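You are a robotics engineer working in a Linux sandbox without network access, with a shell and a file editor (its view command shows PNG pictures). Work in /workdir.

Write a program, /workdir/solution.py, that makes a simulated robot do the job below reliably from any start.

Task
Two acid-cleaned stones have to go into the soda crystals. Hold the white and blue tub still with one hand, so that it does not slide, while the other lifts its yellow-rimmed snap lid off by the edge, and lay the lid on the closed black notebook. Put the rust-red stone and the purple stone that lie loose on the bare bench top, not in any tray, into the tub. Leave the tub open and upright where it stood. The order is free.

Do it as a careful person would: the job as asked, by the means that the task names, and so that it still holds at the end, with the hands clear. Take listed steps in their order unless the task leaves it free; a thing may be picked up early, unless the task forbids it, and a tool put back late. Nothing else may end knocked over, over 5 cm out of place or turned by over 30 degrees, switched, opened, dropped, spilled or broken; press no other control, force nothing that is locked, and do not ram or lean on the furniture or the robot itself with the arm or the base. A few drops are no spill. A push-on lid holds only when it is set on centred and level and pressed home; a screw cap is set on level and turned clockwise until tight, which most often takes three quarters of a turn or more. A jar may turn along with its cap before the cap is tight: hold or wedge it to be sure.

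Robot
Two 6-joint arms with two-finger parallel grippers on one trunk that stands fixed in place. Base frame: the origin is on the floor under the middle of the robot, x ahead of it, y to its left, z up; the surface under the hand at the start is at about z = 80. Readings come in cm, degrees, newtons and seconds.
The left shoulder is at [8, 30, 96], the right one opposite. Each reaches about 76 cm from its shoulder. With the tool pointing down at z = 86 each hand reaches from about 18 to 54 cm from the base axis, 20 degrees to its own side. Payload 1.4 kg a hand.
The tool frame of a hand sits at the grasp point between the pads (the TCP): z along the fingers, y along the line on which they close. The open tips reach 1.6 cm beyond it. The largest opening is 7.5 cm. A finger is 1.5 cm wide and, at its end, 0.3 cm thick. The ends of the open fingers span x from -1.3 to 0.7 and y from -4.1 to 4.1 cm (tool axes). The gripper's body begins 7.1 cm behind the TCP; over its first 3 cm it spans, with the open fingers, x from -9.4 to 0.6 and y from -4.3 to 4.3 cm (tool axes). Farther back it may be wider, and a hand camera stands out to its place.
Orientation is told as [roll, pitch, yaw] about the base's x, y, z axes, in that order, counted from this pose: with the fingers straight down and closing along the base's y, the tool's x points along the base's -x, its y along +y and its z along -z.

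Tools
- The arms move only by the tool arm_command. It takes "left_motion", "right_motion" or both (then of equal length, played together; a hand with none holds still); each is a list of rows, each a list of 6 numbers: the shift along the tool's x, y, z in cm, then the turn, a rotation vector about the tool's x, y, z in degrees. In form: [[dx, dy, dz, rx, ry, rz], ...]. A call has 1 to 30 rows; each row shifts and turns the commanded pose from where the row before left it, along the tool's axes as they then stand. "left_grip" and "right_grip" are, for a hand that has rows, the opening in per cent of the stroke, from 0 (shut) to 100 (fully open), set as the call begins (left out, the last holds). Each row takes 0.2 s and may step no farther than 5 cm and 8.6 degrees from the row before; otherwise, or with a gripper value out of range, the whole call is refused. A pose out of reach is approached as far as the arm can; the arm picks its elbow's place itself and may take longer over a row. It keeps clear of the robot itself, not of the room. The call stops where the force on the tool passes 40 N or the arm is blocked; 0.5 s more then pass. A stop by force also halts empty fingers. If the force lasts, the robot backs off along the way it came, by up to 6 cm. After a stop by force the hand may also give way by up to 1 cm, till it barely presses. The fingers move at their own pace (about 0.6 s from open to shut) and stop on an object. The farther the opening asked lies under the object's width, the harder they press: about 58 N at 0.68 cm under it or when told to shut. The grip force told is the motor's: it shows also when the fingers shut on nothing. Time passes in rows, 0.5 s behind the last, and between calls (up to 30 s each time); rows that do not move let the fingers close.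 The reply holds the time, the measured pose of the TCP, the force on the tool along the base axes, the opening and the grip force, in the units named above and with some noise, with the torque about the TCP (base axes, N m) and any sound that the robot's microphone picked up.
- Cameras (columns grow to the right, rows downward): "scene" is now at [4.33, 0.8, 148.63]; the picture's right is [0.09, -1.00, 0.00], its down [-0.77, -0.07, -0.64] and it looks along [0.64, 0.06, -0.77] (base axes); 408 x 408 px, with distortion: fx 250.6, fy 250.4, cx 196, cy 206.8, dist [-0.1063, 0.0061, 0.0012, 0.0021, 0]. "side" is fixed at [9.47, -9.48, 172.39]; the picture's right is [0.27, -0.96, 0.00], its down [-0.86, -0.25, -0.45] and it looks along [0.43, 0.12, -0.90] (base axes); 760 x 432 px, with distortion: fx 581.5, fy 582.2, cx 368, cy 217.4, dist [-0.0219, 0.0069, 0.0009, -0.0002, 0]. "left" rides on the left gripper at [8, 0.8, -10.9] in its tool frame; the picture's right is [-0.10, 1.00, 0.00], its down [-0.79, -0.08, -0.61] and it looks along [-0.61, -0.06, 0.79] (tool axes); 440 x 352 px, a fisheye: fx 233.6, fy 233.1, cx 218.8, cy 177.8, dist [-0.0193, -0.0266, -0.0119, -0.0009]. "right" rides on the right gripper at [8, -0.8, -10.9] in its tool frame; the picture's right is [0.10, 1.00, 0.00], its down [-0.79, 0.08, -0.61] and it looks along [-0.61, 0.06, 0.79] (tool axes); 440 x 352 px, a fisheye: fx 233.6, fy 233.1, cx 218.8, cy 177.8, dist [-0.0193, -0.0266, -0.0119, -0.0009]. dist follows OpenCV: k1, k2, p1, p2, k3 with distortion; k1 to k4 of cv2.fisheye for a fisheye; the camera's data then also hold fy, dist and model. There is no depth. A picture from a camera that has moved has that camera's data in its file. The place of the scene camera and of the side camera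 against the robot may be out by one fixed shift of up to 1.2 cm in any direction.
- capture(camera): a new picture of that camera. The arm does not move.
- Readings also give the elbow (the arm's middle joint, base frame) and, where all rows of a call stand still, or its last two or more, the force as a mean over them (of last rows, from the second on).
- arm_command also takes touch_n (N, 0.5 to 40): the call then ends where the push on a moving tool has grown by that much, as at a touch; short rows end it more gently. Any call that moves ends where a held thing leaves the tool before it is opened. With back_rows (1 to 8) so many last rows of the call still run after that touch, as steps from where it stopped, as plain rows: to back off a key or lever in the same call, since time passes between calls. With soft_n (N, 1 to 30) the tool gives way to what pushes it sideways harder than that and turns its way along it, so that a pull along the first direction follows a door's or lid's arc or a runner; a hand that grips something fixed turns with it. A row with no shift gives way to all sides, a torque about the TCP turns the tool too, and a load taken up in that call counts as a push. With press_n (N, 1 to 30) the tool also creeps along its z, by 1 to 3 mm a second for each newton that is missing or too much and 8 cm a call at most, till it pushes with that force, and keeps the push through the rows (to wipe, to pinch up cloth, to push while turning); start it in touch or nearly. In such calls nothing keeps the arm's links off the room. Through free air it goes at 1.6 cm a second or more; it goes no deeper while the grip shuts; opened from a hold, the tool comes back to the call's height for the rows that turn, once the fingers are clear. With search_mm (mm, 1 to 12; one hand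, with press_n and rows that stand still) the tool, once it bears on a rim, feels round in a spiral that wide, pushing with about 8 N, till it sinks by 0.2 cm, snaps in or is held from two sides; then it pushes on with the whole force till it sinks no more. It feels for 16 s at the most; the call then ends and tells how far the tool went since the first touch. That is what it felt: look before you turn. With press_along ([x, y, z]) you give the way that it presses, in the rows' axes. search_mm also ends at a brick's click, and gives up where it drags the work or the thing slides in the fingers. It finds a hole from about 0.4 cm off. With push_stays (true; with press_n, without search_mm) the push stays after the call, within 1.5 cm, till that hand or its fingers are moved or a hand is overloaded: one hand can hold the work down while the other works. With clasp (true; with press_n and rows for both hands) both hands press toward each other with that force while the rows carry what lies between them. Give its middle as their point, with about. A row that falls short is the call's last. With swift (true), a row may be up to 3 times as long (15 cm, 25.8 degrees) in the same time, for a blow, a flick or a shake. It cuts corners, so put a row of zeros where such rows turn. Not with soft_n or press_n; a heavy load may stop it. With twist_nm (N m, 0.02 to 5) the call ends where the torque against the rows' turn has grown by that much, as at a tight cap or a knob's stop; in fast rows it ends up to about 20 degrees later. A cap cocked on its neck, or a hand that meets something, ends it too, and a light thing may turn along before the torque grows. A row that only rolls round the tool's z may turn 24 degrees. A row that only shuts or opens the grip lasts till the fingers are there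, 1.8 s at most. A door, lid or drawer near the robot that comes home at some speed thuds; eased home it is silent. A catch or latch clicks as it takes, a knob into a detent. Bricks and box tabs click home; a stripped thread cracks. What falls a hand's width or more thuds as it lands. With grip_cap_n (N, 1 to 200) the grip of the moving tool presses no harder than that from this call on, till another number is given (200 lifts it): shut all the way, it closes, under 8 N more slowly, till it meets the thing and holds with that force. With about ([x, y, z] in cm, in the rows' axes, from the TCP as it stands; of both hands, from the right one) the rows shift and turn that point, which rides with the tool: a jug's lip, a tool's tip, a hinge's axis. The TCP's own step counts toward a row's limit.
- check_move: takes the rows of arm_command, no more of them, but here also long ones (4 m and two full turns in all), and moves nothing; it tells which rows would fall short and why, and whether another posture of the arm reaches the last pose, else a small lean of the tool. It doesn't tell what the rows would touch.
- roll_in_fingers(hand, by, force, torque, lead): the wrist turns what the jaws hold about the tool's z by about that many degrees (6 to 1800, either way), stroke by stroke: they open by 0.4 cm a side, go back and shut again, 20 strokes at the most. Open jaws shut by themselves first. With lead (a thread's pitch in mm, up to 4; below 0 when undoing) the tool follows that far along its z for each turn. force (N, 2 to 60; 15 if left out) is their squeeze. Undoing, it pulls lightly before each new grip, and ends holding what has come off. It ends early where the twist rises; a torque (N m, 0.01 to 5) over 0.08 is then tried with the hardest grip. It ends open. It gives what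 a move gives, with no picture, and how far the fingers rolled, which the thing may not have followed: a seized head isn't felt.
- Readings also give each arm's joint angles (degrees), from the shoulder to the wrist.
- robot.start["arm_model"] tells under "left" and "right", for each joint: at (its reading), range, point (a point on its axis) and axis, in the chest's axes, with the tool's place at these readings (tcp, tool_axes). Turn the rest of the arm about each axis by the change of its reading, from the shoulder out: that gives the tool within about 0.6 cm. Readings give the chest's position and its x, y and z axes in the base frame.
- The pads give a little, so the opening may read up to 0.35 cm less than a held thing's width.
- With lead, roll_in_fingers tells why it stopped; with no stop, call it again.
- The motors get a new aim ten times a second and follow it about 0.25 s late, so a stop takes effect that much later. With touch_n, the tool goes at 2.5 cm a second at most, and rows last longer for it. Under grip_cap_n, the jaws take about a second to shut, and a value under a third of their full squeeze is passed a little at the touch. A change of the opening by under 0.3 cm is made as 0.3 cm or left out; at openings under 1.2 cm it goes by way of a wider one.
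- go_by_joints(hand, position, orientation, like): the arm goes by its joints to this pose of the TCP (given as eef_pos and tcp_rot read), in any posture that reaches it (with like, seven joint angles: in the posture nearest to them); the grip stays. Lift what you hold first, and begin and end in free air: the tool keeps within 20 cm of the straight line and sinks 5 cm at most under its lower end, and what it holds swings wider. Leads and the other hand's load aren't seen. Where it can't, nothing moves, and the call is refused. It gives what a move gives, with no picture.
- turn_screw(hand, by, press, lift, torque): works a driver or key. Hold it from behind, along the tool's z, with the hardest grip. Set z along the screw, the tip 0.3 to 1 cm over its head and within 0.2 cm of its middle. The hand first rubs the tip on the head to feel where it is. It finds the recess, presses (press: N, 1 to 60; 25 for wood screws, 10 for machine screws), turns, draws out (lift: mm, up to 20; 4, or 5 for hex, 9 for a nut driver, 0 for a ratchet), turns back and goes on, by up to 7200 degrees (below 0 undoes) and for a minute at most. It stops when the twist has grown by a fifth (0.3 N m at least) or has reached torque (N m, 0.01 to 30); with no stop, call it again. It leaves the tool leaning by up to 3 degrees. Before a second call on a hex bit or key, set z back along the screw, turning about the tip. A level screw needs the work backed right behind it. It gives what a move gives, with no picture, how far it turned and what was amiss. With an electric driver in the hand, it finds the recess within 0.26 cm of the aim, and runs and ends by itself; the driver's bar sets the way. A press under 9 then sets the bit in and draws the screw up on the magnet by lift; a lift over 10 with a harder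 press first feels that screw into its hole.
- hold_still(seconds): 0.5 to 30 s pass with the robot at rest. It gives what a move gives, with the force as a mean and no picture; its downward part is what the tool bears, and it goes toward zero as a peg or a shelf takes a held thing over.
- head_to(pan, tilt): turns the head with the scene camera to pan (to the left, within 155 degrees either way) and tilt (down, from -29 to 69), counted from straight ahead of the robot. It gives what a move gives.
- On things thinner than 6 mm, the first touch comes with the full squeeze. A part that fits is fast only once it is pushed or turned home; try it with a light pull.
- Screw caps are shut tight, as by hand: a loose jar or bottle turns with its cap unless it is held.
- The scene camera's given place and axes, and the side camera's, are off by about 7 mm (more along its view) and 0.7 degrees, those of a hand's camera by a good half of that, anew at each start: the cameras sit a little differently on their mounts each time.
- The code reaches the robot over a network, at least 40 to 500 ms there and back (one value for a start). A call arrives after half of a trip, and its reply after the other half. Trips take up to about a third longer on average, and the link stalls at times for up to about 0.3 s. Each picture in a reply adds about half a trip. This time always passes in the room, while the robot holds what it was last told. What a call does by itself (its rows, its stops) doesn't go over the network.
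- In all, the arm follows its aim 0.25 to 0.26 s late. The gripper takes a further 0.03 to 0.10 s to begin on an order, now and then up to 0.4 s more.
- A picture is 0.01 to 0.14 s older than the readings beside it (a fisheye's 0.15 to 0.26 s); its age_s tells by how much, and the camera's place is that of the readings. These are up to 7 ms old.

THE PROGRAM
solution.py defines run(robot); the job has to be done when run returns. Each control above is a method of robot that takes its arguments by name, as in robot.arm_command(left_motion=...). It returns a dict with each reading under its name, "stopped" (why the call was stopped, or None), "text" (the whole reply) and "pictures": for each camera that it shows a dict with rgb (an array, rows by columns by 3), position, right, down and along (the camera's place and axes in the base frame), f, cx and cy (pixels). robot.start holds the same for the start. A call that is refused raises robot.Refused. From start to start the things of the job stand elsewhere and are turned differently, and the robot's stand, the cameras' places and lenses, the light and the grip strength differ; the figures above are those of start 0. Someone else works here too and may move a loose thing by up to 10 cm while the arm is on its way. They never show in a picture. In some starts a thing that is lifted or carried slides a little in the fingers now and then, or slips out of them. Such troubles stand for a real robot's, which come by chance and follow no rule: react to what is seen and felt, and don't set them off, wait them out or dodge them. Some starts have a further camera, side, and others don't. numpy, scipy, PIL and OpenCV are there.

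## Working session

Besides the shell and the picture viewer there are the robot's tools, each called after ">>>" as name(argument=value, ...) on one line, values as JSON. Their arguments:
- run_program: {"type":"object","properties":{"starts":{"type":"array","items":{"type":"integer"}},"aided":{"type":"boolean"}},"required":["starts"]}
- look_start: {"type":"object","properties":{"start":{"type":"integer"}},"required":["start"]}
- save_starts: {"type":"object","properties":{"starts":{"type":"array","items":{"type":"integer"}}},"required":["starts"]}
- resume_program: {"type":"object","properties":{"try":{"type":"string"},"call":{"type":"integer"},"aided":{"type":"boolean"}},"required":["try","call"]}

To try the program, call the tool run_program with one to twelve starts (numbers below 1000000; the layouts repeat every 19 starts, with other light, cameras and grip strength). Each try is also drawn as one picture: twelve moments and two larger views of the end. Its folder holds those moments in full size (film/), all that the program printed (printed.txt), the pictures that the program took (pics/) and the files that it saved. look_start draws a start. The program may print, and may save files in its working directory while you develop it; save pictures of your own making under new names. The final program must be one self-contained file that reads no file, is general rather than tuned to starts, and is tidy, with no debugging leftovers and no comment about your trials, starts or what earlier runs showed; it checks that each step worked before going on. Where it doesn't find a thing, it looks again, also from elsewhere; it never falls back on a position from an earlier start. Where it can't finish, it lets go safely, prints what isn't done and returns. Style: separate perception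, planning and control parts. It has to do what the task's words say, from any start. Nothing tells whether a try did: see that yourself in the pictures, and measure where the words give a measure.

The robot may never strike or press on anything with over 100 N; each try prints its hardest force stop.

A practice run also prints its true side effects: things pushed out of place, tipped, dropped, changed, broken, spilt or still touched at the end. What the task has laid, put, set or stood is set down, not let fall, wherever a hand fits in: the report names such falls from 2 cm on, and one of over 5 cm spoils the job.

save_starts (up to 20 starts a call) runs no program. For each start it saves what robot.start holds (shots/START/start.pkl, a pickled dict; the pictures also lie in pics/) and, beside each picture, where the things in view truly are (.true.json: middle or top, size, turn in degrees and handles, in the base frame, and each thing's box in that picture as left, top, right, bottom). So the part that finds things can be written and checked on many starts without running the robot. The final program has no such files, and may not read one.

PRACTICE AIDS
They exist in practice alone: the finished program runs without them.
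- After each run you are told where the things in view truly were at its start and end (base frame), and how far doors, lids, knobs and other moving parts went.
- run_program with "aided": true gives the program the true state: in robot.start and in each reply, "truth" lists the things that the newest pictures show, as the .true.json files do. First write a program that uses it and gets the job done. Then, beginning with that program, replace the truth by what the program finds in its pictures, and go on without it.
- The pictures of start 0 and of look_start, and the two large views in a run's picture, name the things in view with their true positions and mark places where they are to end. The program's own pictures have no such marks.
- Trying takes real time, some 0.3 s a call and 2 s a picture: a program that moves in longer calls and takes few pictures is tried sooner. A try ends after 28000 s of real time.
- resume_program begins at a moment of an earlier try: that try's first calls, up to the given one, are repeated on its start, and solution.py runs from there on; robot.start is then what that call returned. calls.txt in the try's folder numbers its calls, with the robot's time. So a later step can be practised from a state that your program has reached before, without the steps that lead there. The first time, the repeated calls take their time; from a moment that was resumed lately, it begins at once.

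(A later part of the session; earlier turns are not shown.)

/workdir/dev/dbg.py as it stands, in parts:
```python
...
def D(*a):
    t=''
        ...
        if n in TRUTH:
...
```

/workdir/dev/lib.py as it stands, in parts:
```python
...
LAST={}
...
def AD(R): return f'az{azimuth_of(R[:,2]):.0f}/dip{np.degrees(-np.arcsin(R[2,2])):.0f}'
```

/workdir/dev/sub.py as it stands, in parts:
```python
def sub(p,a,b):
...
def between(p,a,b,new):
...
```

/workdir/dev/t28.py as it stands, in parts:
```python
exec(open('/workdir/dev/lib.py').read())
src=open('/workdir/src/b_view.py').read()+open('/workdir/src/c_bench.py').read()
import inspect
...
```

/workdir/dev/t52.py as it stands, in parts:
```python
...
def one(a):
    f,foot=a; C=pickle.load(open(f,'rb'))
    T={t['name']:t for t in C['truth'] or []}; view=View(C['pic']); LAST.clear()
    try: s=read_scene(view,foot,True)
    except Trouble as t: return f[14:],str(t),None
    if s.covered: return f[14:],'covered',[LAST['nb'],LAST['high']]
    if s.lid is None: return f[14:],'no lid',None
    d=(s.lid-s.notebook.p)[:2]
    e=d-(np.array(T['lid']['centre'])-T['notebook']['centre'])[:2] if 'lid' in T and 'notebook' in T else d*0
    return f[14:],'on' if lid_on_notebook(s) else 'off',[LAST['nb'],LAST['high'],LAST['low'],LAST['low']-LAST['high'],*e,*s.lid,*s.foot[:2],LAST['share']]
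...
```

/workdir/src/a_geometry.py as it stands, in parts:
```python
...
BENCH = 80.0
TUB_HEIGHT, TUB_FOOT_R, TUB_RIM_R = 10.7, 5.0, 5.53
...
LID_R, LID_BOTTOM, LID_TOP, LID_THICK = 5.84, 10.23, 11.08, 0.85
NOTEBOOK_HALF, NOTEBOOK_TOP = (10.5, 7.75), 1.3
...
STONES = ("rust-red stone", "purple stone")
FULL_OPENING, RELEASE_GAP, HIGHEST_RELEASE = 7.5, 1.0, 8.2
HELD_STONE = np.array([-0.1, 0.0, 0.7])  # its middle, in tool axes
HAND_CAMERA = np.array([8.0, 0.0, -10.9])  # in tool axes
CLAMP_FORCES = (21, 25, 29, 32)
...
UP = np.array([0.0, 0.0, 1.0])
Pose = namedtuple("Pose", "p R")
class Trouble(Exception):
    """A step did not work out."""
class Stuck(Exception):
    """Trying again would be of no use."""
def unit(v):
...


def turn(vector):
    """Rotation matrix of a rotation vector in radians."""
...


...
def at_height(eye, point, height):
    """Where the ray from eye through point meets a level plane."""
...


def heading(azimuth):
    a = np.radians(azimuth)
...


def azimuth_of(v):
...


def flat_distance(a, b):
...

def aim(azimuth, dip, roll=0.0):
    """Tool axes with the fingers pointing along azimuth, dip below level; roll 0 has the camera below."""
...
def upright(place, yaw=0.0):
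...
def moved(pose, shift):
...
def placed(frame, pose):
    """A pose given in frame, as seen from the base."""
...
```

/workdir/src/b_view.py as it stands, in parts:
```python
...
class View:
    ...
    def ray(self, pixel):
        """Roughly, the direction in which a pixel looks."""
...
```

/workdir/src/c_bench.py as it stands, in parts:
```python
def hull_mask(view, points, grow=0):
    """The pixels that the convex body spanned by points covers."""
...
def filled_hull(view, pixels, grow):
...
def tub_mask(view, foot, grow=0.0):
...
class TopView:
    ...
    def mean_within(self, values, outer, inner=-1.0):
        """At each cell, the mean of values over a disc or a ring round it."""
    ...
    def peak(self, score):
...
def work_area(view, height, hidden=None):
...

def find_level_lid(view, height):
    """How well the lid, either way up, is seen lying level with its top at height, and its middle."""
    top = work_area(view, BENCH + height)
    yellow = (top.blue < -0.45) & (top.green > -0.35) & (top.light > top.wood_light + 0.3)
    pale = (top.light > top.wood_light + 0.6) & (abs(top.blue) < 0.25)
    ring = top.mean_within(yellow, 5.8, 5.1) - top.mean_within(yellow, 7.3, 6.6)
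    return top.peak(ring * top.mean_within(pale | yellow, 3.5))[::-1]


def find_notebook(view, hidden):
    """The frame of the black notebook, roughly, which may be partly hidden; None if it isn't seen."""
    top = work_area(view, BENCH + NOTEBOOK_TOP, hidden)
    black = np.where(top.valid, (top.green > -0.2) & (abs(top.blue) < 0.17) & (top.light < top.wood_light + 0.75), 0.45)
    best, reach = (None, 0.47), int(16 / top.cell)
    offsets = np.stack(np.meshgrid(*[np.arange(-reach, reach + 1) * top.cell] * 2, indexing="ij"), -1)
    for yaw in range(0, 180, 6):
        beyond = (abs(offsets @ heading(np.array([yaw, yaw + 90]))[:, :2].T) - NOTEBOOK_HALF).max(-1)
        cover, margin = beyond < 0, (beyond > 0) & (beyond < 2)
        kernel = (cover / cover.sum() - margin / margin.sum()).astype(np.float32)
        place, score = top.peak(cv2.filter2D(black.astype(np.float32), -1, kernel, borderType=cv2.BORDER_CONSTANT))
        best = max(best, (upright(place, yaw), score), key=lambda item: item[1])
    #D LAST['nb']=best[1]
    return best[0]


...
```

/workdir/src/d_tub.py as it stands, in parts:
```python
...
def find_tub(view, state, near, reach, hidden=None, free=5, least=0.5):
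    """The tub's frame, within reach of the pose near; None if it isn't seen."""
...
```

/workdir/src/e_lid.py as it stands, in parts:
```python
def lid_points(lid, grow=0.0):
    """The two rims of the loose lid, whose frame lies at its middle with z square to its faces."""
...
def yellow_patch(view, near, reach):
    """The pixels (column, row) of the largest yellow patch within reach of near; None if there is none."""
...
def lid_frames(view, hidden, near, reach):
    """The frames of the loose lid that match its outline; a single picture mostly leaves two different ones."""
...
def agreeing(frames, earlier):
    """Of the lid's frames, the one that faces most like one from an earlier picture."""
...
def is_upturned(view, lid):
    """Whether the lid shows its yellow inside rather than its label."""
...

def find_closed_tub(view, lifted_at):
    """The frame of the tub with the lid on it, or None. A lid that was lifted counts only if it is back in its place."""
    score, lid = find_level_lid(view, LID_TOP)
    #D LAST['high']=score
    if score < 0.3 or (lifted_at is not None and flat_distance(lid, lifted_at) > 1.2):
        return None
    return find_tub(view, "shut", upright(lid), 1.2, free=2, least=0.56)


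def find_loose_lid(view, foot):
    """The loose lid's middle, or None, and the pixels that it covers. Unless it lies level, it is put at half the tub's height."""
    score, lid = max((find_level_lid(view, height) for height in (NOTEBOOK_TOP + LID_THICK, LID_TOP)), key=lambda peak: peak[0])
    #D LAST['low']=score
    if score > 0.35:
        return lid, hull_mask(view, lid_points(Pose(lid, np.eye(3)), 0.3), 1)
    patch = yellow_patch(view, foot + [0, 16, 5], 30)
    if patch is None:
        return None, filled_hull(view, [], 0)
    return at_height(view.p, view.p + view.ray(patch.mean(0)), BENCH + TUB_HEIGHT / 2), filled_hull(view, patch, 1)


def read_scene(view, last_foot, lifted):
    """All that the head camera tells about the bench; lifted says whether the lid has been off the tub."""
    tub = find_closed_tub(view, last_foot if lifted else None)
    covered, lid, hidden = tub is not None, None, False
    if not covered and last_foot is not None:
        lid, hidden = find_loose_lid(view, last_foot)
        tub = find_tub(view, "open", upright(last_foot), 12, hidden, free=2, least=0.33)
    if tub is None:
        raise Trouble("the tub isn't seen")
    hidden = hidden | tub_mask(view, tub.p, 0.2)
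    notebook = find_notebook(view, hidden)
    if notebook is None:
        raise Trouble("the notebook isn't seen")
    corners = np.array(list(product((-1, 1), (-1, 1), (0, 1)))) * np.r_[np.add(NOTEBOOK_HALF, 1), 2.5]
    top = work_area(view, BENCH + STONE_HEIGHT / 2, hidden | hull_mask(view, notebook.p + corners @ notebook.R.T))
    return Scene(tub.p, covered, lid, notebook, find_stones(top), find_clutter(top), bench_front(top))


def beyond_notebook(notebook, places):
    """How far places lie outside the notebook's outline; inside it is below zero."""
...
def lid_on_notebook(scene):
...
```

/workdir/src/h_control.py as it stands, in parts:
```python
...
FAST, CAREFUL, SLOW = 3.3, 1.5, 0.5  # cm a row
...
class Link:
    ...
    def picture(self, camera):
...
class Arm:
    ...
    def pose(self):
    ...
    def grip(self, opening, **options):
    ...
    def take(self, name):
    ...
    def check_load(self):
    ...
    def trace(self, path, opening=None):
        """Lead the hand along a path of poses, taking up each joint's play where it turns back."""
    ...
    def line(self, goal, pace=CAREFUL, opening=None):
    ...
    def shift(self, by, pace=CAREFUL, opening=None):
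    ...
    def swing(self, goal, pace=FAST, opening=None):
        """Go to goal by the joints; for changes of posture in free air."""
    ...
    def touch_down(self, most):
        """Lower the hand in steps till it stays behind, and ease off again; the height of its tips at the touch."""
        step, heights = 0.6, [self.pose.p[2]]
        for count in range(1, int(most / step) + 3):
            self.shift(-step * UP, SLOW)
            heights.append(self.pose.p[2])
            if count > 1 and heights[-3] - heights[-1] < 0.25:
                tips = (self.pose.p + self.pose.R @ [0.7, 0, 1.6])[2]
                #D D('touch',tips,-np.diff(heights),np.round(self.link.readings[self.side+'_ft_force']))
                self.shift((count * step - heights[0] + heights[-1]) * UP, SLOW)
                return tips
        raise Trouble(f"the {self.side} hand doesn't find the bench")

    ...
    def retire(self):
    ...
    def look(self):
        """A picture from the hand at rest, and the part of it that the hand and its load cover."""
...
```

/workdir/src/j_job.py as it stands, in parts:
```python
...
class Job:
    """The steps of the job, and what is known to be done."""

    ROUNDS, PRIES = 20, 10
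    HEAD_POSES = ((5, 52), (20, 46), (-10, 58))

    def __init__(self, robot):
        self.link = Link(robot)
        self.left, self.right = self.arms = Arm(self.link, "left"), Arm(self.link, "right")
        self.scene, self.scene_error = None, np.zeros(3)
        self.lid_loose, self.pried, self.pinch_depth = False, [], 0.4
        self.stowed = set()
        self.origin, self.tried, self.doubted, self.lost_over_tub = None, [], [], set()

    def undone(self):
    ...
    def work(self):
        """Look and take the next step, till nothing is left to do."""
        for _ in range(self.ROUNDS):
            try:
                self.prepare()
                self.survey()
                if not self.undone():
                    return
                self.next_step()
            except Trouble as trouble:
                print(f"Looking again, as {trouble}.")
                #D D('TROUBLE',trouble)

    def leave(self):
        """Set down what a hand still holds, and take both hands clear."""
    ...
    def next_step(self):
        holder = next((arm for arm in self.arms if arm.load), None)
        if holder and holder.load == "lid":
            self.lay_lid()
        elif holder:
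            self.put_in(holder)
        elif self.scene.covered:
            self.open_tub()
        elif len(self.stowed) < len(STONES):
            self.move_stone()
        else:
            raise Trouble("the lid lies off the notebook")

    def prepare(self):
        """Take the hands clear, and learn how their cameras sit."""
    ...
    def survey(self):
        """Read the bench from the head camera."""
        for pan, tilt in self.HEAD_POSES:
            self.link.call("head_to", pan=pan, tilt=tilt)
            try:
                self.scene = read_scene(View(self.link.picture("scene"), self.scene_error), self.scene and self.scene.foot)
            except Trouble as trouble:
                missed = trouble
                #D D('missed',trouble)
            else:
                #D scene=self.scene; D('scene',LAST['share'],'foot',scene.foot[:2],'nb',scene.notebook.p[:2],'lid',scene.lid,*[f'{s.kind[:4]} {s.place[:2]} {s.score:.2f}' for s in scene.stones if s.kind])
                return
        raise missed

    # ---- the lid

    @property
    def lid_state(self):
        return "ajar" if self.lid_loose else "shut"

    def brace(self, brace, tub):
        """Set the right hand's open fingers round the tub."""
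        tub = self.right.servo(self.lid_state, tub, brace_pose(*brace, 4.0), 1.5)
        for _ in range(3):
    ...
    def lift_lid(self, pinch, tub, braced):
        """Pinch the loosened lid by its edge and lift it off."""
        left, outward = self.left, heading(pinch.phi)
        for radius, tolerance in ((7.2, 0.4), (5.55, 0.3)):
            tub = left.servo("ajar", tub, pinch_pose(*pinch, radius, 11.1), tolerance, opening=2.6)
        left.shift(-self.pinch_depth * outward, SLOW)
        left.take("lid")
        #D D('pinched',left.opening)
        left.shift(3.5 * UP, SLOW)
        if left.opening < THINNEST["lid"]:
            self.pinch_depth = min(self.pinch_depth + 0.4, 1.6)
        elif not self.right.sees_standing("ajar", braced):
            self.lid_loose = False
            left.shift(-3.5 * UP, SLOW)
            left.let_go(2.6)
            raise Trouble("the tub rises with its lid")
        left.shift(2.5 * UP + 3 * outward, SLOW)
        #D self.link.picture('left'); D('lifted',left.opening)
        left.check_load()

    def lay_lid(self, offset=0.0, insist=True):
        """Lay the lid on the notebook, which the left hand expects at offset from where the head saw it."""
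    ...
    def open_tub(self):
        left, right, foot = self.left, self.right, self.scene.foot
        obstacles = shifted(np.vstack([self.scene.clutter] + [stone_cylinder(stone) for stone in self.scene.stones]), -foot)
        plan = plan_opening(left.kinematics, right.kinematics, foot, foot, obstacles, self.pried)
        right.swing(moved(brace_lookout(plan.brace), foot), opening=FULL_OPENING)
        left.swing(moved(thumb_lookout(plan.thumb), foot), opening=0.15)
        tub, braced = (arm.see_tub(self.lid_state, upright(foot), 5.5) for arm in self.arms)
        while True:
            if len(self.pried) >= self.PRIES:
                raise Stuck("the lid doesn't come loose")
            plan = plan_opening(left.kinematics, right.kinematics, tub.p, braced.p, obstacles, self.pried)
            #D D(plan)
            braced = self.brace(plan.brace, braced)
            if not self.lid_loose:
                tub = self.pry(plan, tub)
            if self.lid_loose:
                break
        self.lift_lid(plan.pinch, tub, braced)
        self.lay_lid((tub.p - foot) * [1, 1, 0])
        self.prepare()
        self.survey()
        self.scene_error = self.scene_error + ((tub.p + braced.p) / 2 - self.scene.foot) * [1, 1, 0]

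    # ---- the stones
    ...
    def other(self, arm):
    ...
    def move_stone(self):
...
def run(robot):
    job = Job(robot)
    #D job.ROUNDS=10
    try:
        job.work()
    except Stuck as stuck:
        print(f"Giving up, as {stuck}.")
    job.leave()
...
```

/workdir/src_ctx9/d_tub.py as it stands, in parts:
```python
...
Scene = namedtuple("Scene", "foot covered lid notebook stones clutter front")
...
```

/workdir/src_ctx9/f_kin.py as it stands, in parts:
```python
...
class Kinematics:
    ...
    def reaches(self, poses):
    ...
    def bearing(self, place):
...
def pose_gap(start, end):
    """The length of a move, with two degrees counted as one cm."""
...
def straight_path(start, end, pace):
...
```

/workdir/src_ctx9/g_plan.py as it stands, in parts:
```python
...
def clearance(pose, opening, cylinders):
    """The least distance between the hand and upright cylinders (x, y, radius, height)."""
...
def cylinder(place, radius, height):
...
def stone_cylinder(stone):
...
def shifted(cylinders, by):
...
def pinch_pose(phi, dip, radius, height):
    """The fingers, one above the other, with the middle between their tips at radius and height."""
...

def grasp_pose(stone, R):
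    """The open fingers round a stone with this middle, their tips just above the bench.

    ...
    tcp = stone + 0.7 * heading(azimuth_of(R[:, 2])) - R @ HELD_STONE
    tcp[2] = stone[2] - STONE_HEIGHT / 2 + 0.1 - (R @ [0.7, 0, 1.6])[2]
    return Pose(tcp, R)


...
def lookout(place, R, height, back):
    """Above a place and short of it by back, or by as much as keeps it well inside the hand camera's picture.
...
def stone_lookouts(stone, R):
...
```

```bash
cd /workdir && cat > /tmp/e2.py <<'E'
exec(open('/workdir/dev/sub.py').read())
between('c_bench.py','def find_level_lid','def find_notebook','''def find_level_lid(view, height):
    """The middle of the lid, lying level and either way up with its top at height; None if it isn't seen so."""
    top = work_area(view, BENCH + height)
    yellow = (top.blue < -0.45) & (top.green > -0.35) & (top.light > top.wood_light + 0.3)
    pale = (top.light > top.wood_light + 0.6) & (abs(top.blue) < 0.25)
    middle, score = top.peak(top.mean_within(yellow, 5.8, 5.1) * top.mean_within(pale | yellow, 3.5))
    #D LAST['low' if height<5 else 'high']=score
    return middle if score > 0.35 else None


''')
sub('c_bench.py','(None, 0.47)','(None, 0.44)')
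between('e_lid.py','def find_closed_tub','    corners = ','''def find_closed_tub(view, lifted_at):
    """The frame of the tub with the lid on it, or None. A lid that was lifted counts only if it is back in its place."""
    lid = find_level_lid(view, LID_TOP)
    if lid is None or (lifted_at is not None and flat_distance(lid, lifted_at) > 1.2):
        return None
    return find_tub(view, "shut", upright(lid), 1.2, free=2, least=0.56)


def find_loose_lid(view, foot):
    """The loose lid's middle, or None, and the pixels that it covers. Unless it lies level, it is put at half the tub's height."""
    lid = find_level_lid(view, LID_TOP)
    if lid is None or flat_distance(lid, foot) > LID_R + 1:
        lid = find_level_lid(view, NOTEBOOK_TOP + LID_THICK)
    if lid is not None:
        return lid, hull_mask(view, lid_points(Pose(lid, np.eye(3)), 0.2), 1)
    patch = yellow_patch(view, foot + [0, 16, 5], 30)
    if patch is None:
        return None, filled_hull(view, [], 0)
    return at_height(view.p, view.p + view.ray(patch.mean(0)), BENCH + TUB_HEIGHT / 2), filled_hull(view, patch, 1)


def read_scene(view, last, lifted):
    """All that the head camera tells about the bench; last is the scene before, lifted whether the lid has been off."""
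    tub = find_closed_tub(view, last.foot if lifted else None)
    covered, lid, hidden = tub is not None, None, False
    if not covered and last:
        lid, hidden = find_loose_lid(view, last.foot)
        tub = find_tub(view, "open", upright(last.foot), 12, hidden, free=2, least=0.36)
    if tub is None:
        raise Trouble("the tub isn't seen")
    hidden = hidden | tub_mask(view, tub.p, 0.2)
    notebook = find_notebook(view, hidden)
    if notebook is None:
        raise Trouble("the notebook isn't seen")
''')

# ---------------- planning
sub('g_plan.py','''def grasp_pose(stone, R):''','''# A lid that has slipped is got back along a path of poses. Each path begins with one high up and one to look from.

def best_path(arm, options, opening, obstacles, tried):
    """Of pairs of a cost and a path, the best path that is free, in reach and unlike those tried; None if there is none."""
    rated = []
    for cost, path in options:
        room = min(clearance(pose, opening, obstacles) for pose in path)
        if room > 0.5:
            rated.append((cost - min(room, 2.5) + 2 * sum(pose_gap(path[2], other[2]) < 12 for other in tried), path))
    return next((path for _, path in sorted(rated, key=lambda item: item[0]) if arm.reaches(path)), None)


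def edge_pinches(lid, foot):
    """Ways to pinch a raised or leaning lid by its edge and lift it away from the tub."""
    lift = 5 * UP + 3 * heading(azimuth_of(lid.p - foot))
    for flip, phi, dip in product((0, np.pi), range(0, 360, 15), (0, 9, -9, 18)):
        frame = Pose(lid.p, lid.R @ turn([flip, 0, 0]))
        far, before, at = (placed(frame, pinch_pose(phi, dip, LID_R + gap, 0)) for gap in (6, 3, -1.1))
        yield abs(dip) / 15, [moved(far, max(BENCH + 17 - far.p[2], 0) * UP), before, at, moved(at, lift)]


def skirt_pinches(lid, notebook, foot):
    """Ways to pinch the skirt of an upturned lid from above and set it down on the notebook."""
    carry = (notebook.p - lid.p) * [1, 1, 0]
    rise = 4.0 if flat_distance(lid.p + np.linspace(0.15, 1)[:, None] * carry, foot).min() > 10.5 else 13.0
    for phi, side, dip in product(range(0, 360, 15), (-90, 90), (68, 60, 52, 45)):
        R, skirt = aim(phi + side, dip), lid.p + (LID_R - 0.1) * heading(phi)
        at = Pose(skirt - R @ FINGERTIP, R)
        on_cover = beyond_notebook(notebook, skirt + 2 * heading(phi)) < 1 and beyond_notebook(notebook, lid.p) > 0
        steps = (0 * UP, rise * UP, carry + rise * UP, carry + NOTEBOOK_TOP * UP)
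        yield (68 - dip) / 16 + 3 * on_cover, stone_lookouts(skirt, R) + [moved(at, step) for step in steps]


def pushes(lid, notebook, bearing):
    """Ways to push a lid that lies partly on the notebook wholly onto it; the shut fingertips step up onto the cover."""
    for along, offset, dip in product((-4, -2, 0, 2, 4), range(-60, 61, 20), (68, 58, 48)):
        goal, R = notebook.p + along * notebook.R[:, 0], aim(bearing + offset, dip)
        way = heading(azimuth_of(goal - lid.p))
        tips = np.linspace(lid.p - (LID_R + 1.6) * way, goal - (LID_R + 0.8) * way, 12)
        tips[:, 2] = BENCH + np.interp(beyond_notebook(notebook, tips), (0.8, 2.8), (NOTEBOOK_TOP, 0))
        if (beyond_notebook(notebook, lid.p + 2 * way) < beyond_notebook(notebook, lid.p) - 1
                and beyond_notebook(notebook, tips[0]) > 2):
            cost = (68 - dip) / 16 + abs(offset) / 70 + flat_distance(goal, lid.p) / 4
            yield cost, stone_lookouts(lid.p, R) + [Pose(tip - R @ FINGERTIP, R) for tip in tips]


def grasp_pose(stone, R):''')
sub('g_plan.py','''(R @ [0.7, 0, 1.6])[2]''','''(R @ FINGERTIP)[2]''')
sub('h_control.py','''self.pose.R @ [0.7, 0, 1.6])''','''self.pose.R @ FINGERTIP)''')
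sub('a_geometry.py','''HAND_CAMERA =''','''FINGERTIP = np.array([0.7, 0.0, 1.6])  # between the corners on the camera's side, in tool axes
HAND_CAMERA =''')

# ---------------- control
open('/workdir/src/i_rescue.py','w').write('''

class LidRescue:
    """The left hand's ways to get back a lid that has slipped from it."""

    def __init__(self, arm):
        self.arm, self.tried = arm, []

    def inspect(self, scene):
        """Look from two sides: the lid's frame, whether it is upturned, and how far the arm's readings shift the scene."""
        arm, frames = self.arm, None
        near = (scene.foot + scene.notebook.p) / 2 if scene.lid is None else scene.lid
        for offset in (20, -12):
            near = np.r_[near[:2], BENCH + TUB_HEIGHT / 2]
            arm.swing(lookout(near, aim(arm.kinematics.bearing(near) + offset, 55), 13, 8), opening=FULL_OPENING)
            view, hidden = arm.look()
            earlier, frames = frames, lid_frames(view, hidden, near, 16)
            lid = agreeing(frames, frames if earlier is None else earlier)
            near = lid.p
        tub = find_tub(view, "open", upright(scene.foot), 4, hidden | hull_mask(view, lid_points(lid), 2), least=0.35)
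        #D D('loose lid',lid.p,lid.R[:,2],is_upturned(view,lid),'tub',tub and tub.p,LAST['share'])
        return lid, is_upturned(view, lid), (0 if tub is None else tub.p - scene.foot) * np.array([1, 1, 0])

    def close_in(self, lid, path, opening):
        """Go to where the path looks from; the rest of the path, fitted to the lid as seen from there."""
        self.tried.append(path)
        self.arm.retire()
        self.arm.swing(path[0], opening=opening)
        self.arm.line(path[1])
        seen = agreeing(lid_frames(*self.arm.look(), lid.p, 9), [lid])
        normal, spoke = seen.R[:, 2], path[2].p - lid.p
        error = seen.p - lid.p + spoke @ lid.R[:, 2] * lid.R[:, 2] - spoke @ normal * normal
        #D D('close',seen.p,normal,'error',error)
        if np.linalg.norm(error) > 3:
            raise Trouble("the loose lid isn't where it was seen")
        return [moved(pose, error) for pose in path[1:]]

    def pinch_edge(self, lid, path):
        before, at, lifted = self.close_in(lid, path, 4.0)
        self.arm.line(before)
        self.arm.line(at, SLOW)
        self.arm.take("lid")
        #D self.arm.link.picture('left'); D('edge',self.arm.opening)
        self.arm.line(lifted, SLOW)
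        self.arm.check_load()

    def pinch_skirt(self, lid, path):
        arm = self.arm
        _, at, raised, over, laid = self.close_in(lid, path, 3.2)
        arm.line(moved(at, 2.2 * UP))
        arm.touch_down(5.0)
        arm.shift(-0.3 * UP, SLOW)
        #D arm.link.picture('left')
        arm.grip(0.0)
        arm.line(raised, SLOW)
        carried = lid_frames(*arm.look(), lid.p + raised.p - at.p, 9)
        #D D('skirt',arm.opening,[f.p for f in carried])
        if carried and carried[0].p[2] > lid.p[2] + 1.5:
            arm.line(over)
            arm.line(moved(laid, 2.0 * UP))
        arm.touch_down(6.0)
        arm.grip(2.0)
        arm.shift(3 * UP, SLOW)

    def push(self, lid, path):
        arm = self.arm
        _, *path = self.close_in(lid, path, 4.0)
        arm.line(moved(path[0], 3.5 * UP), opening=0.0)
        bench = arm.touch_down(6.0)
        path = [moved(pose, (bench + 0.25 - (path[0].p + path[0].R @ FINGERTIP)[2]) * UP) for pose in path]
        #D arm.link.picture('left')
        arm.trace([step for start, end in zip([arm.pose] + path, path) for step in straight_path(start, end, SLOW)])
        #D arm.link.picture('left'); D('pushed')
        arm.shift(2 * UP + unit(path[0].p - path[-1].p), SLOW)

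    def attempt(self, scene):
        """Take the lid in hand, or bring it onto the notebook. The result is False if it lies where neither can be done."""
        lid, upturned, offset = self.inspect(scene)
        foot, notebook, kinematics = scene.foot + offset, moved(scene.notebook, offset), self.arm.kinematics
        around = shifted(np.vstack([scene.clutter, cylinder(scene.foot, TUB_RIM_R, TUB_HEIGHT)]
                                   + [stone_cylinder(stone) for stone in scene.stones]), offset)
        ways = [(self.pinch_edge, edge_pinches(lid, foot), 4.0, np.vstack([around, cylinder(lid.p, 40, NOTEBOOK_TOP)]))]
        if abs(lid.R[2, 2]) > np.cos(np.radians(25)) and lid.p[2] < BENCH + 5:
            if upturned:
                ways.append((self.pinch_skirt, skirt_pinches(lid, notebook, foot), 3.2, around))
            if beyond_notebook(notebook, lid.p) < LID_R - 0.3:
                ways.append((self.push, pushes(lid, notebook, kinematics.bearing(lid.p)), 0.0, around))
        for follow, options, opening, obstacles in ways:
            path = best_path(kinematics, options, opening, obstacles, self.tried)
            if path:
                #D D(follow.__name__,path[2].p,AD(path[2].R),path[-1].p)
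                follow(lid, path)
                return True
        return False
''')

sub('j_job.py','''    ROUNDS, PRIES = 20, 10''','''    ROUNDS, PRIES, RESCUES = 24, 10, 6''')
sub('j_job.py','''        self.stowed = set()
''','''        self.lifted, self.foot_by_hands = False, None
        self.rescue, self.rescues_left = LidRescue(self.left), self.RESCUES
        self.stowed = set()
''')
sub('j_job.py','''        elif len(self.stowed) < len(STONES):
            self.move_stone()
        else:
            raise Trouble("the lid lies off the notebook")
''','''        elif self.rescues_left and not lid_on_notebook(self.scene):
            self.rescue_lid()
        elif len(self.stowed) < len(STONES):
            self.move_stone()
        else:
            raise Stuck("the lid lies where the hands can't get it onto the notebook")
''')
sub('j_job.py','''self.scene and self.scene.foot)''','''self.scene, self.lifted)''')
sub('j_job.py','''                self.survey()
                if not''','''                self.survey()
                self.align_head()
                if not''')
sub('j_job.py','''    # ---- the lid
''','''    def align_head(self):
        """Bring the head's view in line with the hands' readings, once these have placed the tub."""
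        if self.foot_by_hands is not None:
            self.scene_error = self.scene_error + (self.foot_by_hands - self.scene.foot) * [1, 1, 0]
            self.foot_by_hands = None
            self.survey()

    # ---- the lid
''')
sub('j_job.py','''        self.lift_lid(plan.pinch, tub, braced)
        self.lay_lid((tub.p - foot) * [1, 1, 0])
        self.prepare()
        self.survey()
        self.scene_error = self.scene_error + ((tub.p + braced.p) / 2 - self.scene.foot) * [1, 1, 0]
''','''        self.foot_by_hands = (tub.p + braced.p) / 2
        self.lift_lid(plan.pinch, tub, braced)
        self.lay_lid((tub.p - foot) * [1, 1, 0])

    def rescue_lid(self):
        self.rescues_left -= 1
        if not self.rescue.attempt(self.scene):
            self.rescues_left //= 3
            raise Trouble("no way to the loose lid is free")
        if self.left.load:
            self.lay_lid()
''')
sub('j_job.py','''        left.take("lid")
''','''        left.take("lid")
        self.lifted = True
''')
sub('j_job.py','''            self.lid_loose = False
            left.shift(-3.5''','''            self.lid_loose = self.lifted = False
            left.shift(-3.5''')
sub('j_job.py','job.ROUNDS=10','job.ROUNDS=14')
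E
python3 /tmp/e2.py; sed -i 's/read_scene(view,foot,True)/read_scene(view,Scene(foot,*[None]*6),True)/; s/LAST\[.low.\]/LAST.get("low",0)/g' dev/t52.py; time python3 dev/t52.py; dev/build.sh; grep -n "head_to" runs/050_start209/calls.txt | head; grep -n capture runs/050_start209/calls.txt | sed -n '17,19p;25,27p;34,36p'
```

```text
Counter({'on': 98, 'covered': 48, 'off': 8})
on nb high low diff ex ey lid foot share
[[ 0.54  0.38  0.56 -0.23 -0.25  0.   45.25 28.   82.15 38.35 -1.44  0.58]
 [ 0.56  0.43  0.59 -0.05 -0.05  0.   46.25 29.46 82.15 43.34 -0.65  0.7 ]
 [ 0.64  0.51  0.71  0.21  0.12  0.45 51.75 34.75 82.15 47.21 11.55  0.81]
 [ 0.67  0.7   0.94  0.42  0.45  0.7  57.5  40.5  82.15 63.99 17.45  0.86]
 [ 0.67  0.83  1.    0.56  0.6   1.05 59.5  41.75 82.15 66.41 20.99  0.89]]
covered nb high low diff ex ey lid foot share
[[0.83 0.54]
 [0.85 0.63]
 [0.95 0.82]
 [0.96 0.95]
 [0.97 0.98]]
050_start209/cap018.pkl off [ 0.92  0.79  0.   -0.79 -0.   -0.   42.5  18.75 91.08 44.04 14.92  0.78]
050_start209/cap025.pkl off [ 0.96  0.26  0.27  0.01 -0.   -0.   40.37 21.16 85.35 44.08 14.89  0.8 ]
050_start209/cap034.pkl off [ 0.82  0.5   0.97  0.47 -0.   -0.   41.25 26.75 82.15 44.16 14.87  0.79]
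050_start209/cap039.pkl off [ 0.82  0.5   0.97  0.47 -0.   -0.   41.25 26.75 82.15 44.17 14.87  0.8 ]
050_start209/cap045.pkl off [ 0.82  0.49  0.96  0.47 -0.   -0.   41.25 26.5  82.15 44.13 15.13  0.78]
050_start209/cap055.pkl off [ 0.82  0.49  0.97  0.48 -0.   -0.   41.25 26.75 82.15 44.14 15.13  0.8 ]
050_start209/cap056.pkl off [ 0.82  0.49  0.96  0.47 -0.   -0.   41.25 26.5  82.15 44.14 15.13  0.79]
050_start209/cap057.pkl off [ 0.82  0.49  0.97  0.48 -0.   -0.   41.25 26.75 82.15 44.14 15.13  0.8 ]
13:13 15.5 s head_to
75:75 94.1 s head_to
102:102 132.0 s head_to
147:147 192.7 s head_to
171:171 230.4 s head_to
200:200 277.4 s head_to
233:233 320.9 s head_to
235:235 322.7 s head_to
237:237 324.5 s head_to
63:63 70.4 s capture
68:68 76.4 s capture
76:76 94.2 s capture
94:94 116.3 s capture
103:103 132.1 s capture
106:106 140.2 s capture
143:143 186.5 s capture
148:148 192.8 s capture
151:151 199.4 s capture
real	0m49.096s
user	1m5.790s
sys	0m3.313s
```

```bash
cd /workdir && cat > /tmp/e2.py <<'E'
exec(open('/workdir/dev/sub.py').read())
sub('j_job.py','''        if self.foot_by_hands is not None:
            self.scene_error = self.scene_error + (self.foot_by_hands - self.scene.foot) * [1, 1, 0]
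            self.foot_by_hands = None
            self.survey()
''','''        foot, self.foot_by_hands = self.foot_by_hands, None
        if foot is not None and flat_distance(foot, self.scene.foot) < 5:
            self.scene_error = self.scene_error + (foot - self.scene.foot) * [1, 1, 0]
            self.survey()
''')
E
python3 /tmp/e2.py; cat > dev/x2.py <<'E'

def run(robot):
    job = Job(robot); job.ROUNDS = 7
    job.link.picture('scene')
    foot = np.r_[TRUTH['soda crystals tub']['centre'][:2], 80.]
    job.scene, job.lifted, job.lid_loose, job.stowed, job.foot_by_hands = Scene(foot, *[None] * 6), True, True, set(STONES), foot
    try: job.work()
    except Stuck as s: print('stuck', s)
    job.leave(); print(job.undone())
E
dev/build.sh dev/x2.py
```

```text
(no output)
```

>>> resume_program(try="050_start209", call=76, aided=true)

```text
start 209: the program ran to its end; ended at 155 s after 44 calls; force stops 0; side effects: none; picture: runs/052_start209/film.png
truly, at the start (base frame, cm): soda crystals tub middle [44.2, 16.5, 85.4], turned 25.0 degrees; field-found jasper middle [51.2, 4.4, 81.4], turned -169.0 degrees; field-found fluorite middle [54.9, -4.7, 81.4], turned 132.0 degrees; lid middle [44.2, 16.5, 90.6], turned 25.0 degrees; notebook middle [47.0, 40.0, 80.6], turned -90.0 degrees; microfibre cloth middle [48.1, -50.1, 80.3], its own corners [[31.5, -33.1, 80.3], [31.3, -65.5, 80.4], [63.6, -66.3, 80.3], [63.8, -34.0, 80.5]], 100% lying open; small bismuth bar middle [65.3, 24.9, 81.2], turned -90.0 degrees; nail brush middle [66.0, -36.0, 81.7], turned -80.0 degrees; green stilbite note middle [66.2, 33.4, 80.8], its own corners [[64.0, 36.4, 80.8], [63.9, 30.6, 80.8], [69.1, 31.7, 80.8], [68.8, 35.5, 80.8]], 100%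 lying open; peach stilbite on basalt middle [66.8, 33.2, 82.0], turned -90.0 degrees; green bismuth note middle [67.4, 27.0, 80.8], its own corners [[65.1, 29.3, 80.9], [64.6, 25.1, 80.8], [69.8, 24.3, 80.8], [69.6, 29.8, 80.8]], 100% lying open; bismuth crystal middle [67.2, 25.6, 81.6], turned -90.0 degrees; red agate geode middle [66.5, 40.5, 81.9], turned -90.0 degrees; big amethyst cluster middle [66.2, 17.7, 82.9], turned -90.0 degrees; narrow geode half middle [67.6, 43.2, 81.7], turned -90.0 degrees; alabaster slab middle [70.9, 27.0, 81.4], turned -90.0 degrees
truly, at the end (base frame, cm): soda crystals tub middle [44.7, 16.6, 85.4], turned 41.0 degrees; field-found jasper middle [51.2, 4.4, 81.4], turned -169.0 degrees; field-found fluorite middle [54.9, -4.7, 81.4], turned 132.0 degrees; lid middle [45.5, 40.6, 81.8], turned 37.0 degrees; microfibre cloth middle [48.1, -50.1, 80.3], its own corners [[31.5, -33.1, 80.3], [31.3, -65.5, 80.4], [63.6, -66.3, 80.3], [63.8, -34.0, 80.5]], 100% lying open; notebook middle [47.0, 40.0, 80.6], turned -90.0 degrees; nail brush middle [66.0, -36.0, 81.7], turned -80.0 degrees; peach stilbite on basalt middle [66.8, 33.2, 82.0], turned -90.0 degrees; red agate geode middle [66.5, 40.5, 81.9], turned -90.0 degrees; green stilbite note middle [66.2, 33.4, 80.8], its own corners [[64.0, 36.4, 80.8], [63.9, 30.6, 80.8], [69.1, 31.7, 80.8], [68.8, 35.5, 80.8]], 100% lying open; narrow geode half middle [67.6, 43.2, 81.7], turned -90.0 degrees; small bismuth bar middle [65.3, 24.9, 81.2], turned -90.0 degrees; dark blue dyed geode half middle [66.1, 49.9, 81.7], turned -90.0 degrees; bismuth crystal middle [67.2, 25.6, 81.6], turned -90.0 degrees; green bismuth note middle [67.4, 27.0, 80.8], its own corners [[65.1, 29.3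, 80.9], [64.6, 25.1, 80.8], [69.8, 24.3, 80.8], [69.6, 29.8, 80.8]], 100% lying open; wide pink geode half middle [72.2, 43.1, 82.2], turned -90.0 degrees
[]
```

>>> resume_program(try="050_start209", call=103, aided=true)

```text
start 209: the program ran to its end; ended at 194 s after 45 calls; force stops 0; side effects: none; picture: runs/053_start209/film.png
truly, at the start (base frame, cm): soda crystals tub middle [44.2, 16.5, 85.4], turned 25.0 degrees; field-found jasper middle [51.2, 4.4, 81.4], turned -169.0 degrees; field-found fluorite middle [54.9, -4.7, 81.4], turned 132.0 degrees; lid middle [44.2, 16.5, 90.6], turned 25.0 degrees; notebook middle [47.0, 40.0, 80.6], turned -90.0 degrees; microfibre cloth middle [48.1, -50.1, 80.3], its own corners [[31.5, -33.1, 80.3], [31.3, -65.5, 80.4], [63.6, -66.3, 80.3], [63.8, -34.0, 80.5]], 100% lying open; small bismuth bar middle [65.3, 24.9, 81.2], turned -90.0 degrees; nail brush middle [66.0, -36.0, 81.7], turned -80.0 degrees; green stilbite note middle [66.2, 33.4, 80.8], its own corners [[64.0, 36.4, 80.8], [63.9, 30.6, 80.8], [69.1, 31.7, 80.8], [68.8, 35.5, 80.8]], 100% lying open; peach stilbite on basalt middle [66.8, 33.2, 82.0], turned -90.0 degrees; green bismuth note middle [67.4, 27.0, 80.8], its own corners [[65.1, 29.3, 80.9], [64.6, 25.1, 80.8], [69.8, 24.3, 80.8], [69.6, 29.8, 80.8]], 100% lying open; bismuth crystal middle [67.2, 25.6, 81.6], turned -90.0 degrees; red agate geode middle [66.5, 40.5, 81.9], turned -90.0 degrees; big amethyst cluster middle [66.2, 17.7, 82.9], turned -90.0 degrees; narrow geode half middle [67.6, 43.2, 81.7], turned -90.0 degrees; alabaster slab middle [70.9, 27.0, 81.4], turned -90.0 degrees
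truly, at the end (base frame, cm): soda crystals tub middle [44.5, 16.0, 85.4], turned 30.0 degrees; field-found jasper middle [51.2, 4.4, 81.4], turned -169.0 degrees; field-found fluorite middle [54.9, -4.7, 81.4], turned 132.0 degrees; lid middle [44.4, 40.5, 81.8], turned 12.0 degrees; notebook middle [47.0, 40.0, 80.6], turned -90.0 degrees; microfibre cloth middle [48.1, -50.1, 80.3], its own corners [[31.5, -33.1, 80.3], [31.3, -65.5, 80.4], [63.6, -66.3, 80.3], [63.8, -34.0, 80.5]], 100% lying open; nail brush middle [66.0, -36.0, 81.7], turned -80.0 degrees; peach stilbite on basalt middle [66.8, 33.2, 82.0], turned -90.0 degrees; red agate geode middle [66.5, 40.5, 81.9], turned -90.0 degrees; green stilbite note middle [66.2, 33.4, 80.8], its own corners [[64.0, 36.4, 80.8], [63.9, 30.6, 80.8], [69.1, 31.7, 80.8], [68.8, 35.5, 80.8]], 100% lying open; narrow geode half middle [67.6, 43.2, 81.7], turned -90.0 degrees; small bismuth bar middle [65.3, 24.9, 81.2], turned -90.0 degrees; dark blue dyed geode half middle [66.1, 49.9, 81.7], turned -90.0 degrees; bismuth crystal middle [67.2, 25.6, 81.6], turned -90.0 degrees; green bismuth note middle [67.4, 27.0, 80.8], its own corners [[65.1, 29.3, 80.9], [64.6, 25.1, 80.8], [69.8, 24.3, 80.8], [69.6, 29.8, 80.8]], 100% lying open; wide pink geode half middle [72.2, 43.1, 82.2], turned -90.0 degrees
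[]
```

>>> resume_program(try="050_start209", call=148, aided=true)

```text
start 209: the program ran to its end; ended at 258 s after 54 calls; force stops 0; side effects: none; picture: runs/054_start209/film.png
truly, at the start (base frame, cm): soda crystals tub middle [44.2, 16.5, 85.4], turned 25.0 degrees; field-found jasper middle [51.2, 4.4, 81.4], turned -169.0 degrees; field-found fluorite middle [54.9, -4.7, 81.4], turned 132.0 degrees; lid middle [44.2, 16.5, 90.6], turned 25.0 degrees; notebook middle [47.0, 40.0, 80.6], turned -90.0 degrees; microfibre cloth middle [48.1, -50.1, 80.3], its own corners [[31.5, -33.1, 80.3], [31.3, -65.5, 80.4], [63.6, -66.3, 80.3], [63.8, -34.0, 80.5]], 100% lying open; small bismuth bar middle [65.3, 24.9, 81.2], turned -90.0 degrees; nail brush middle [66.0, -36.0, 81.7], turned -80.0 degrees; green stilbite note middle [66.2, 33.4, 80.8], its own corners [[64.0, 36.4, 80.8], [63.9, 30.6, 80.8], [69.1, 31.7, 80.8], [68.8, 35.5, 80.8]], 100% lying open; peach stilbite on basalt middle [66.8, 33.2, 82.0], turned -90.0 degrees; green bismuth note middle [67.4, 27.0, 80.8], its own corners [[65.1, 29.3, 80.9], [64.6, 25.1, 80.8], [69.8, 24.3, 80.8], [69.6, 29.8, 80.8]], 100% lying open; bismuth crystal middle [67.2, 25.6, 81.6], turned -90.0 degrees; red agate geode middle [66.5, 40.5, 81.9], turned -90.0 degrees; big amethyst cluster middle [66.2, 17.7, 82.9], turned -90.0 degrees; narrow geode half middle [67.6, 43.2, 81.7], turned -90.0 degrees; alabaster slab middle [70.9, 27.0, 81.4], turned -90.0 degrees
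truly, at the end (base frame, cm): soda crystals tub middle [44.6, 15.9, 85.4], turned 29.0 degrees; field-found jasper middle [51.2, 4.4, 81.4], turned -169.0 degrees; field-found fluorite middle [44.9, 15.9, 82.9], turned 157.0 degrees; lid middle [46.6, 40.6, 81.8], turned 42.0 degrees; microfibre cloth middle [48.1, -50.1, 80.3], its own corners [[31.5, -33.1, 80.3], [31.3, -65.5, 80.4], [63.6, -66.3, 80.3], [63.8, -34.0, 80.5]], 100% lying open; notebook middle [47.0, 40.0, 80.6], turned -90.0 degrees; nail brush middle [66.0, -36.0, 81.7], turned -80.0 degrees; peach stilbite on basalt middle [66.8, 33.2, 82.0], turned -90.0 degrees; red agate geode middle [66.5, 40.5, 81.9], turned -90.0 degrees; green stilbite note middle [66.2, 33.4, 80.8], its own corners [[64.0, 36.4, 80.8], [63.9, 30.6, 80.8], [69.1, 31.7, 80.8], [68.8, 35.5, 80.8]], 100% lying open; narrow geode half middle [67.6, 43.2, 81.7], turned -90.0 degrees; small bismuth bar middle [65.3, 24.9, 81.2], turned -90.0 degrees; dark blue dyed geode half middle [66.1, 49.9, 81.7], turned -90.0 degrees; bismuth crystal middle [67.2, 25.6, 81.6], turned -90.0 degrees; green bismuth note middle [67.4, 27.0, 80.8], its own corners [[65.1, 29.3, 80.9], [64.6, 25.1, 80.8], [69.8, 24.3, 80.8], [69.6, 29.8, 80.8]], 100% lying open; wide pink geode half middle [72.2, 43.1, 82.2], turned -90.0 degrees
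[]
```

```bash
cd /workdir && for r in 052 053 054; do echo == $r; grep -v "camera error" runs/${r}_start209/dbg.txt | sed 's/ \(rust\|purp\|dim\) \[.*|/ |/; s/ \(rust\|purp\|dim\) \[.*//' | cut -c1-170; done
```

```text
== 052
[3] scene 0.78 foot [44.06 14.9 ] nb [46.25 38.25] lid [42.5 18.75 91.08]
[4] scene 0.78 foot [44.51 16. ] nb [46.5 39.25] lid [43. 19.75 91.08]
[6] loose lid [43.23 19.93 89.74] [ 0.03 -0.13 -0.99] False tub [44.47 16.25 78.76] 0.67 
[6] pinch_edge [40.29 25.46 89.42] az-59/dip11 [39.33 28.3 94.42] 
[6] SWING SAGS [106.98 90.99 92.21] 
[7] close [44.21 18.86 90.18] [ 0.02 -0.14 -0.99] error [ 0.98 -1.07 0.4 ] 
[8] edge 0.87 | T[44.4 15.9 85.4]/0 L[43.0 19.7 91.5]/6
[9] notebook 0.85 -45 [47.42 39.31 79.41] [0.62 0.35] 0.84 | T[44.7 16.6 85.4]/0 L[44.7 40.6 91.7]/31
[10] notebook 0.59 -45 [47.5 39.18 79.39] [1.81 0.53] 0.84 | L[45.6 40.7 87.0]/31
[11] low | L[45.7 40.5 82.5]/7
[12] scene 0.74 foot [44.64 16.6 ] nb [46.5 39.25] lid [45.25 40.5 82.15] | L[45.5 40.6 81.8]/0
== 053
[3] scene 0.79 foot [44.09 14.88] nb [46.25 38.25] lid [40.35 21.2 85.35]
[4] scene 0.80 foot [44.5 16. ] nb [46.5 39.25] lid [40.79 22.32 85.35]
[6] loose lid [41.85 22.07 84.69] [0.04 1. 0.01] False tub [44.36 16.07 78.61] 0.88 
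[6] pinch_edge [36.43 22.25 87.96] az-2/dip27 [35.27 25.02 92.96] 
[7] close [44.28 22.09 84.56] [-0.13 -0.99 -0.02] error [ 2.5 0.5 -0.12] 
[8] edge 0.80 | L[41.9 22.0 85.8]/93
[9] notebook 0.83 -45 [47.41 39.31 79.45] [0.66 0.33] 0.80 | L[43.6 40.4 92.5]/152
[10] notebook 0.61 -45 [47.55 39.17 79.46] [1.35 0.29] 0.80 | L[44.4 40.4 87.8]/152
[11] low | L[44.5 40.3 82.8]/170
[12] scene 0.81 foot [44.53 15.97] nb [46.5 39.25] lid [44. 40.25 82.15] | L[44.4 40.5 81.8]/180
== 054
[3] scene 0.79 foot [44.15 14.85] nb [46.25 38.25] lid [41.25 26.75 82.15]
[4] scene 0.78 foot [44.6 15.91] nb [46.5 39.25] lid [41.75 28. 82.15]
[6] loose lid [41.79 27.92 80.24] [ 0.02 -0.15 0.99] True tub [44.27 15.84 78.46] 0.92 
[6] pinch_skirt [36.26 29.45 81.98] az75/dip68 [40.64 40.72 83.28] 
[7] close [41.92 28.3 80.57] [ 0.04 -0.15 0.99] error [0.1 0.36 0.41] | F[44.9 15.9 83.0]/7
[7] touch 80.66 [0.48 0.65 0.56 0.28 0.09 0.04] [-2. -1. 15.] | L[42.1 27.8 81.7]/167
[9] skirt 0.15 [array([41.2 , 29.15, 83.96]), array([41.2 , 29.15, 83.96]), array([41.2 , 29.15, 83.96])] | L[41.3 29.1 84.6]/168
[9] touch 81.22 [0.61 0.61 0.57 0.19 0.21 0.43 0.1 0.13] [-2. -1. 14.] | L[46.8 40.7 82.3]/175 F[44.9 15.9 82.9]/7
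[10] scene 0.77 foot [44.63 15.88] nb [46.5 39.25] lid [46.25 40.25 82.15] | L[46.6 40.6 81.8]/180
```

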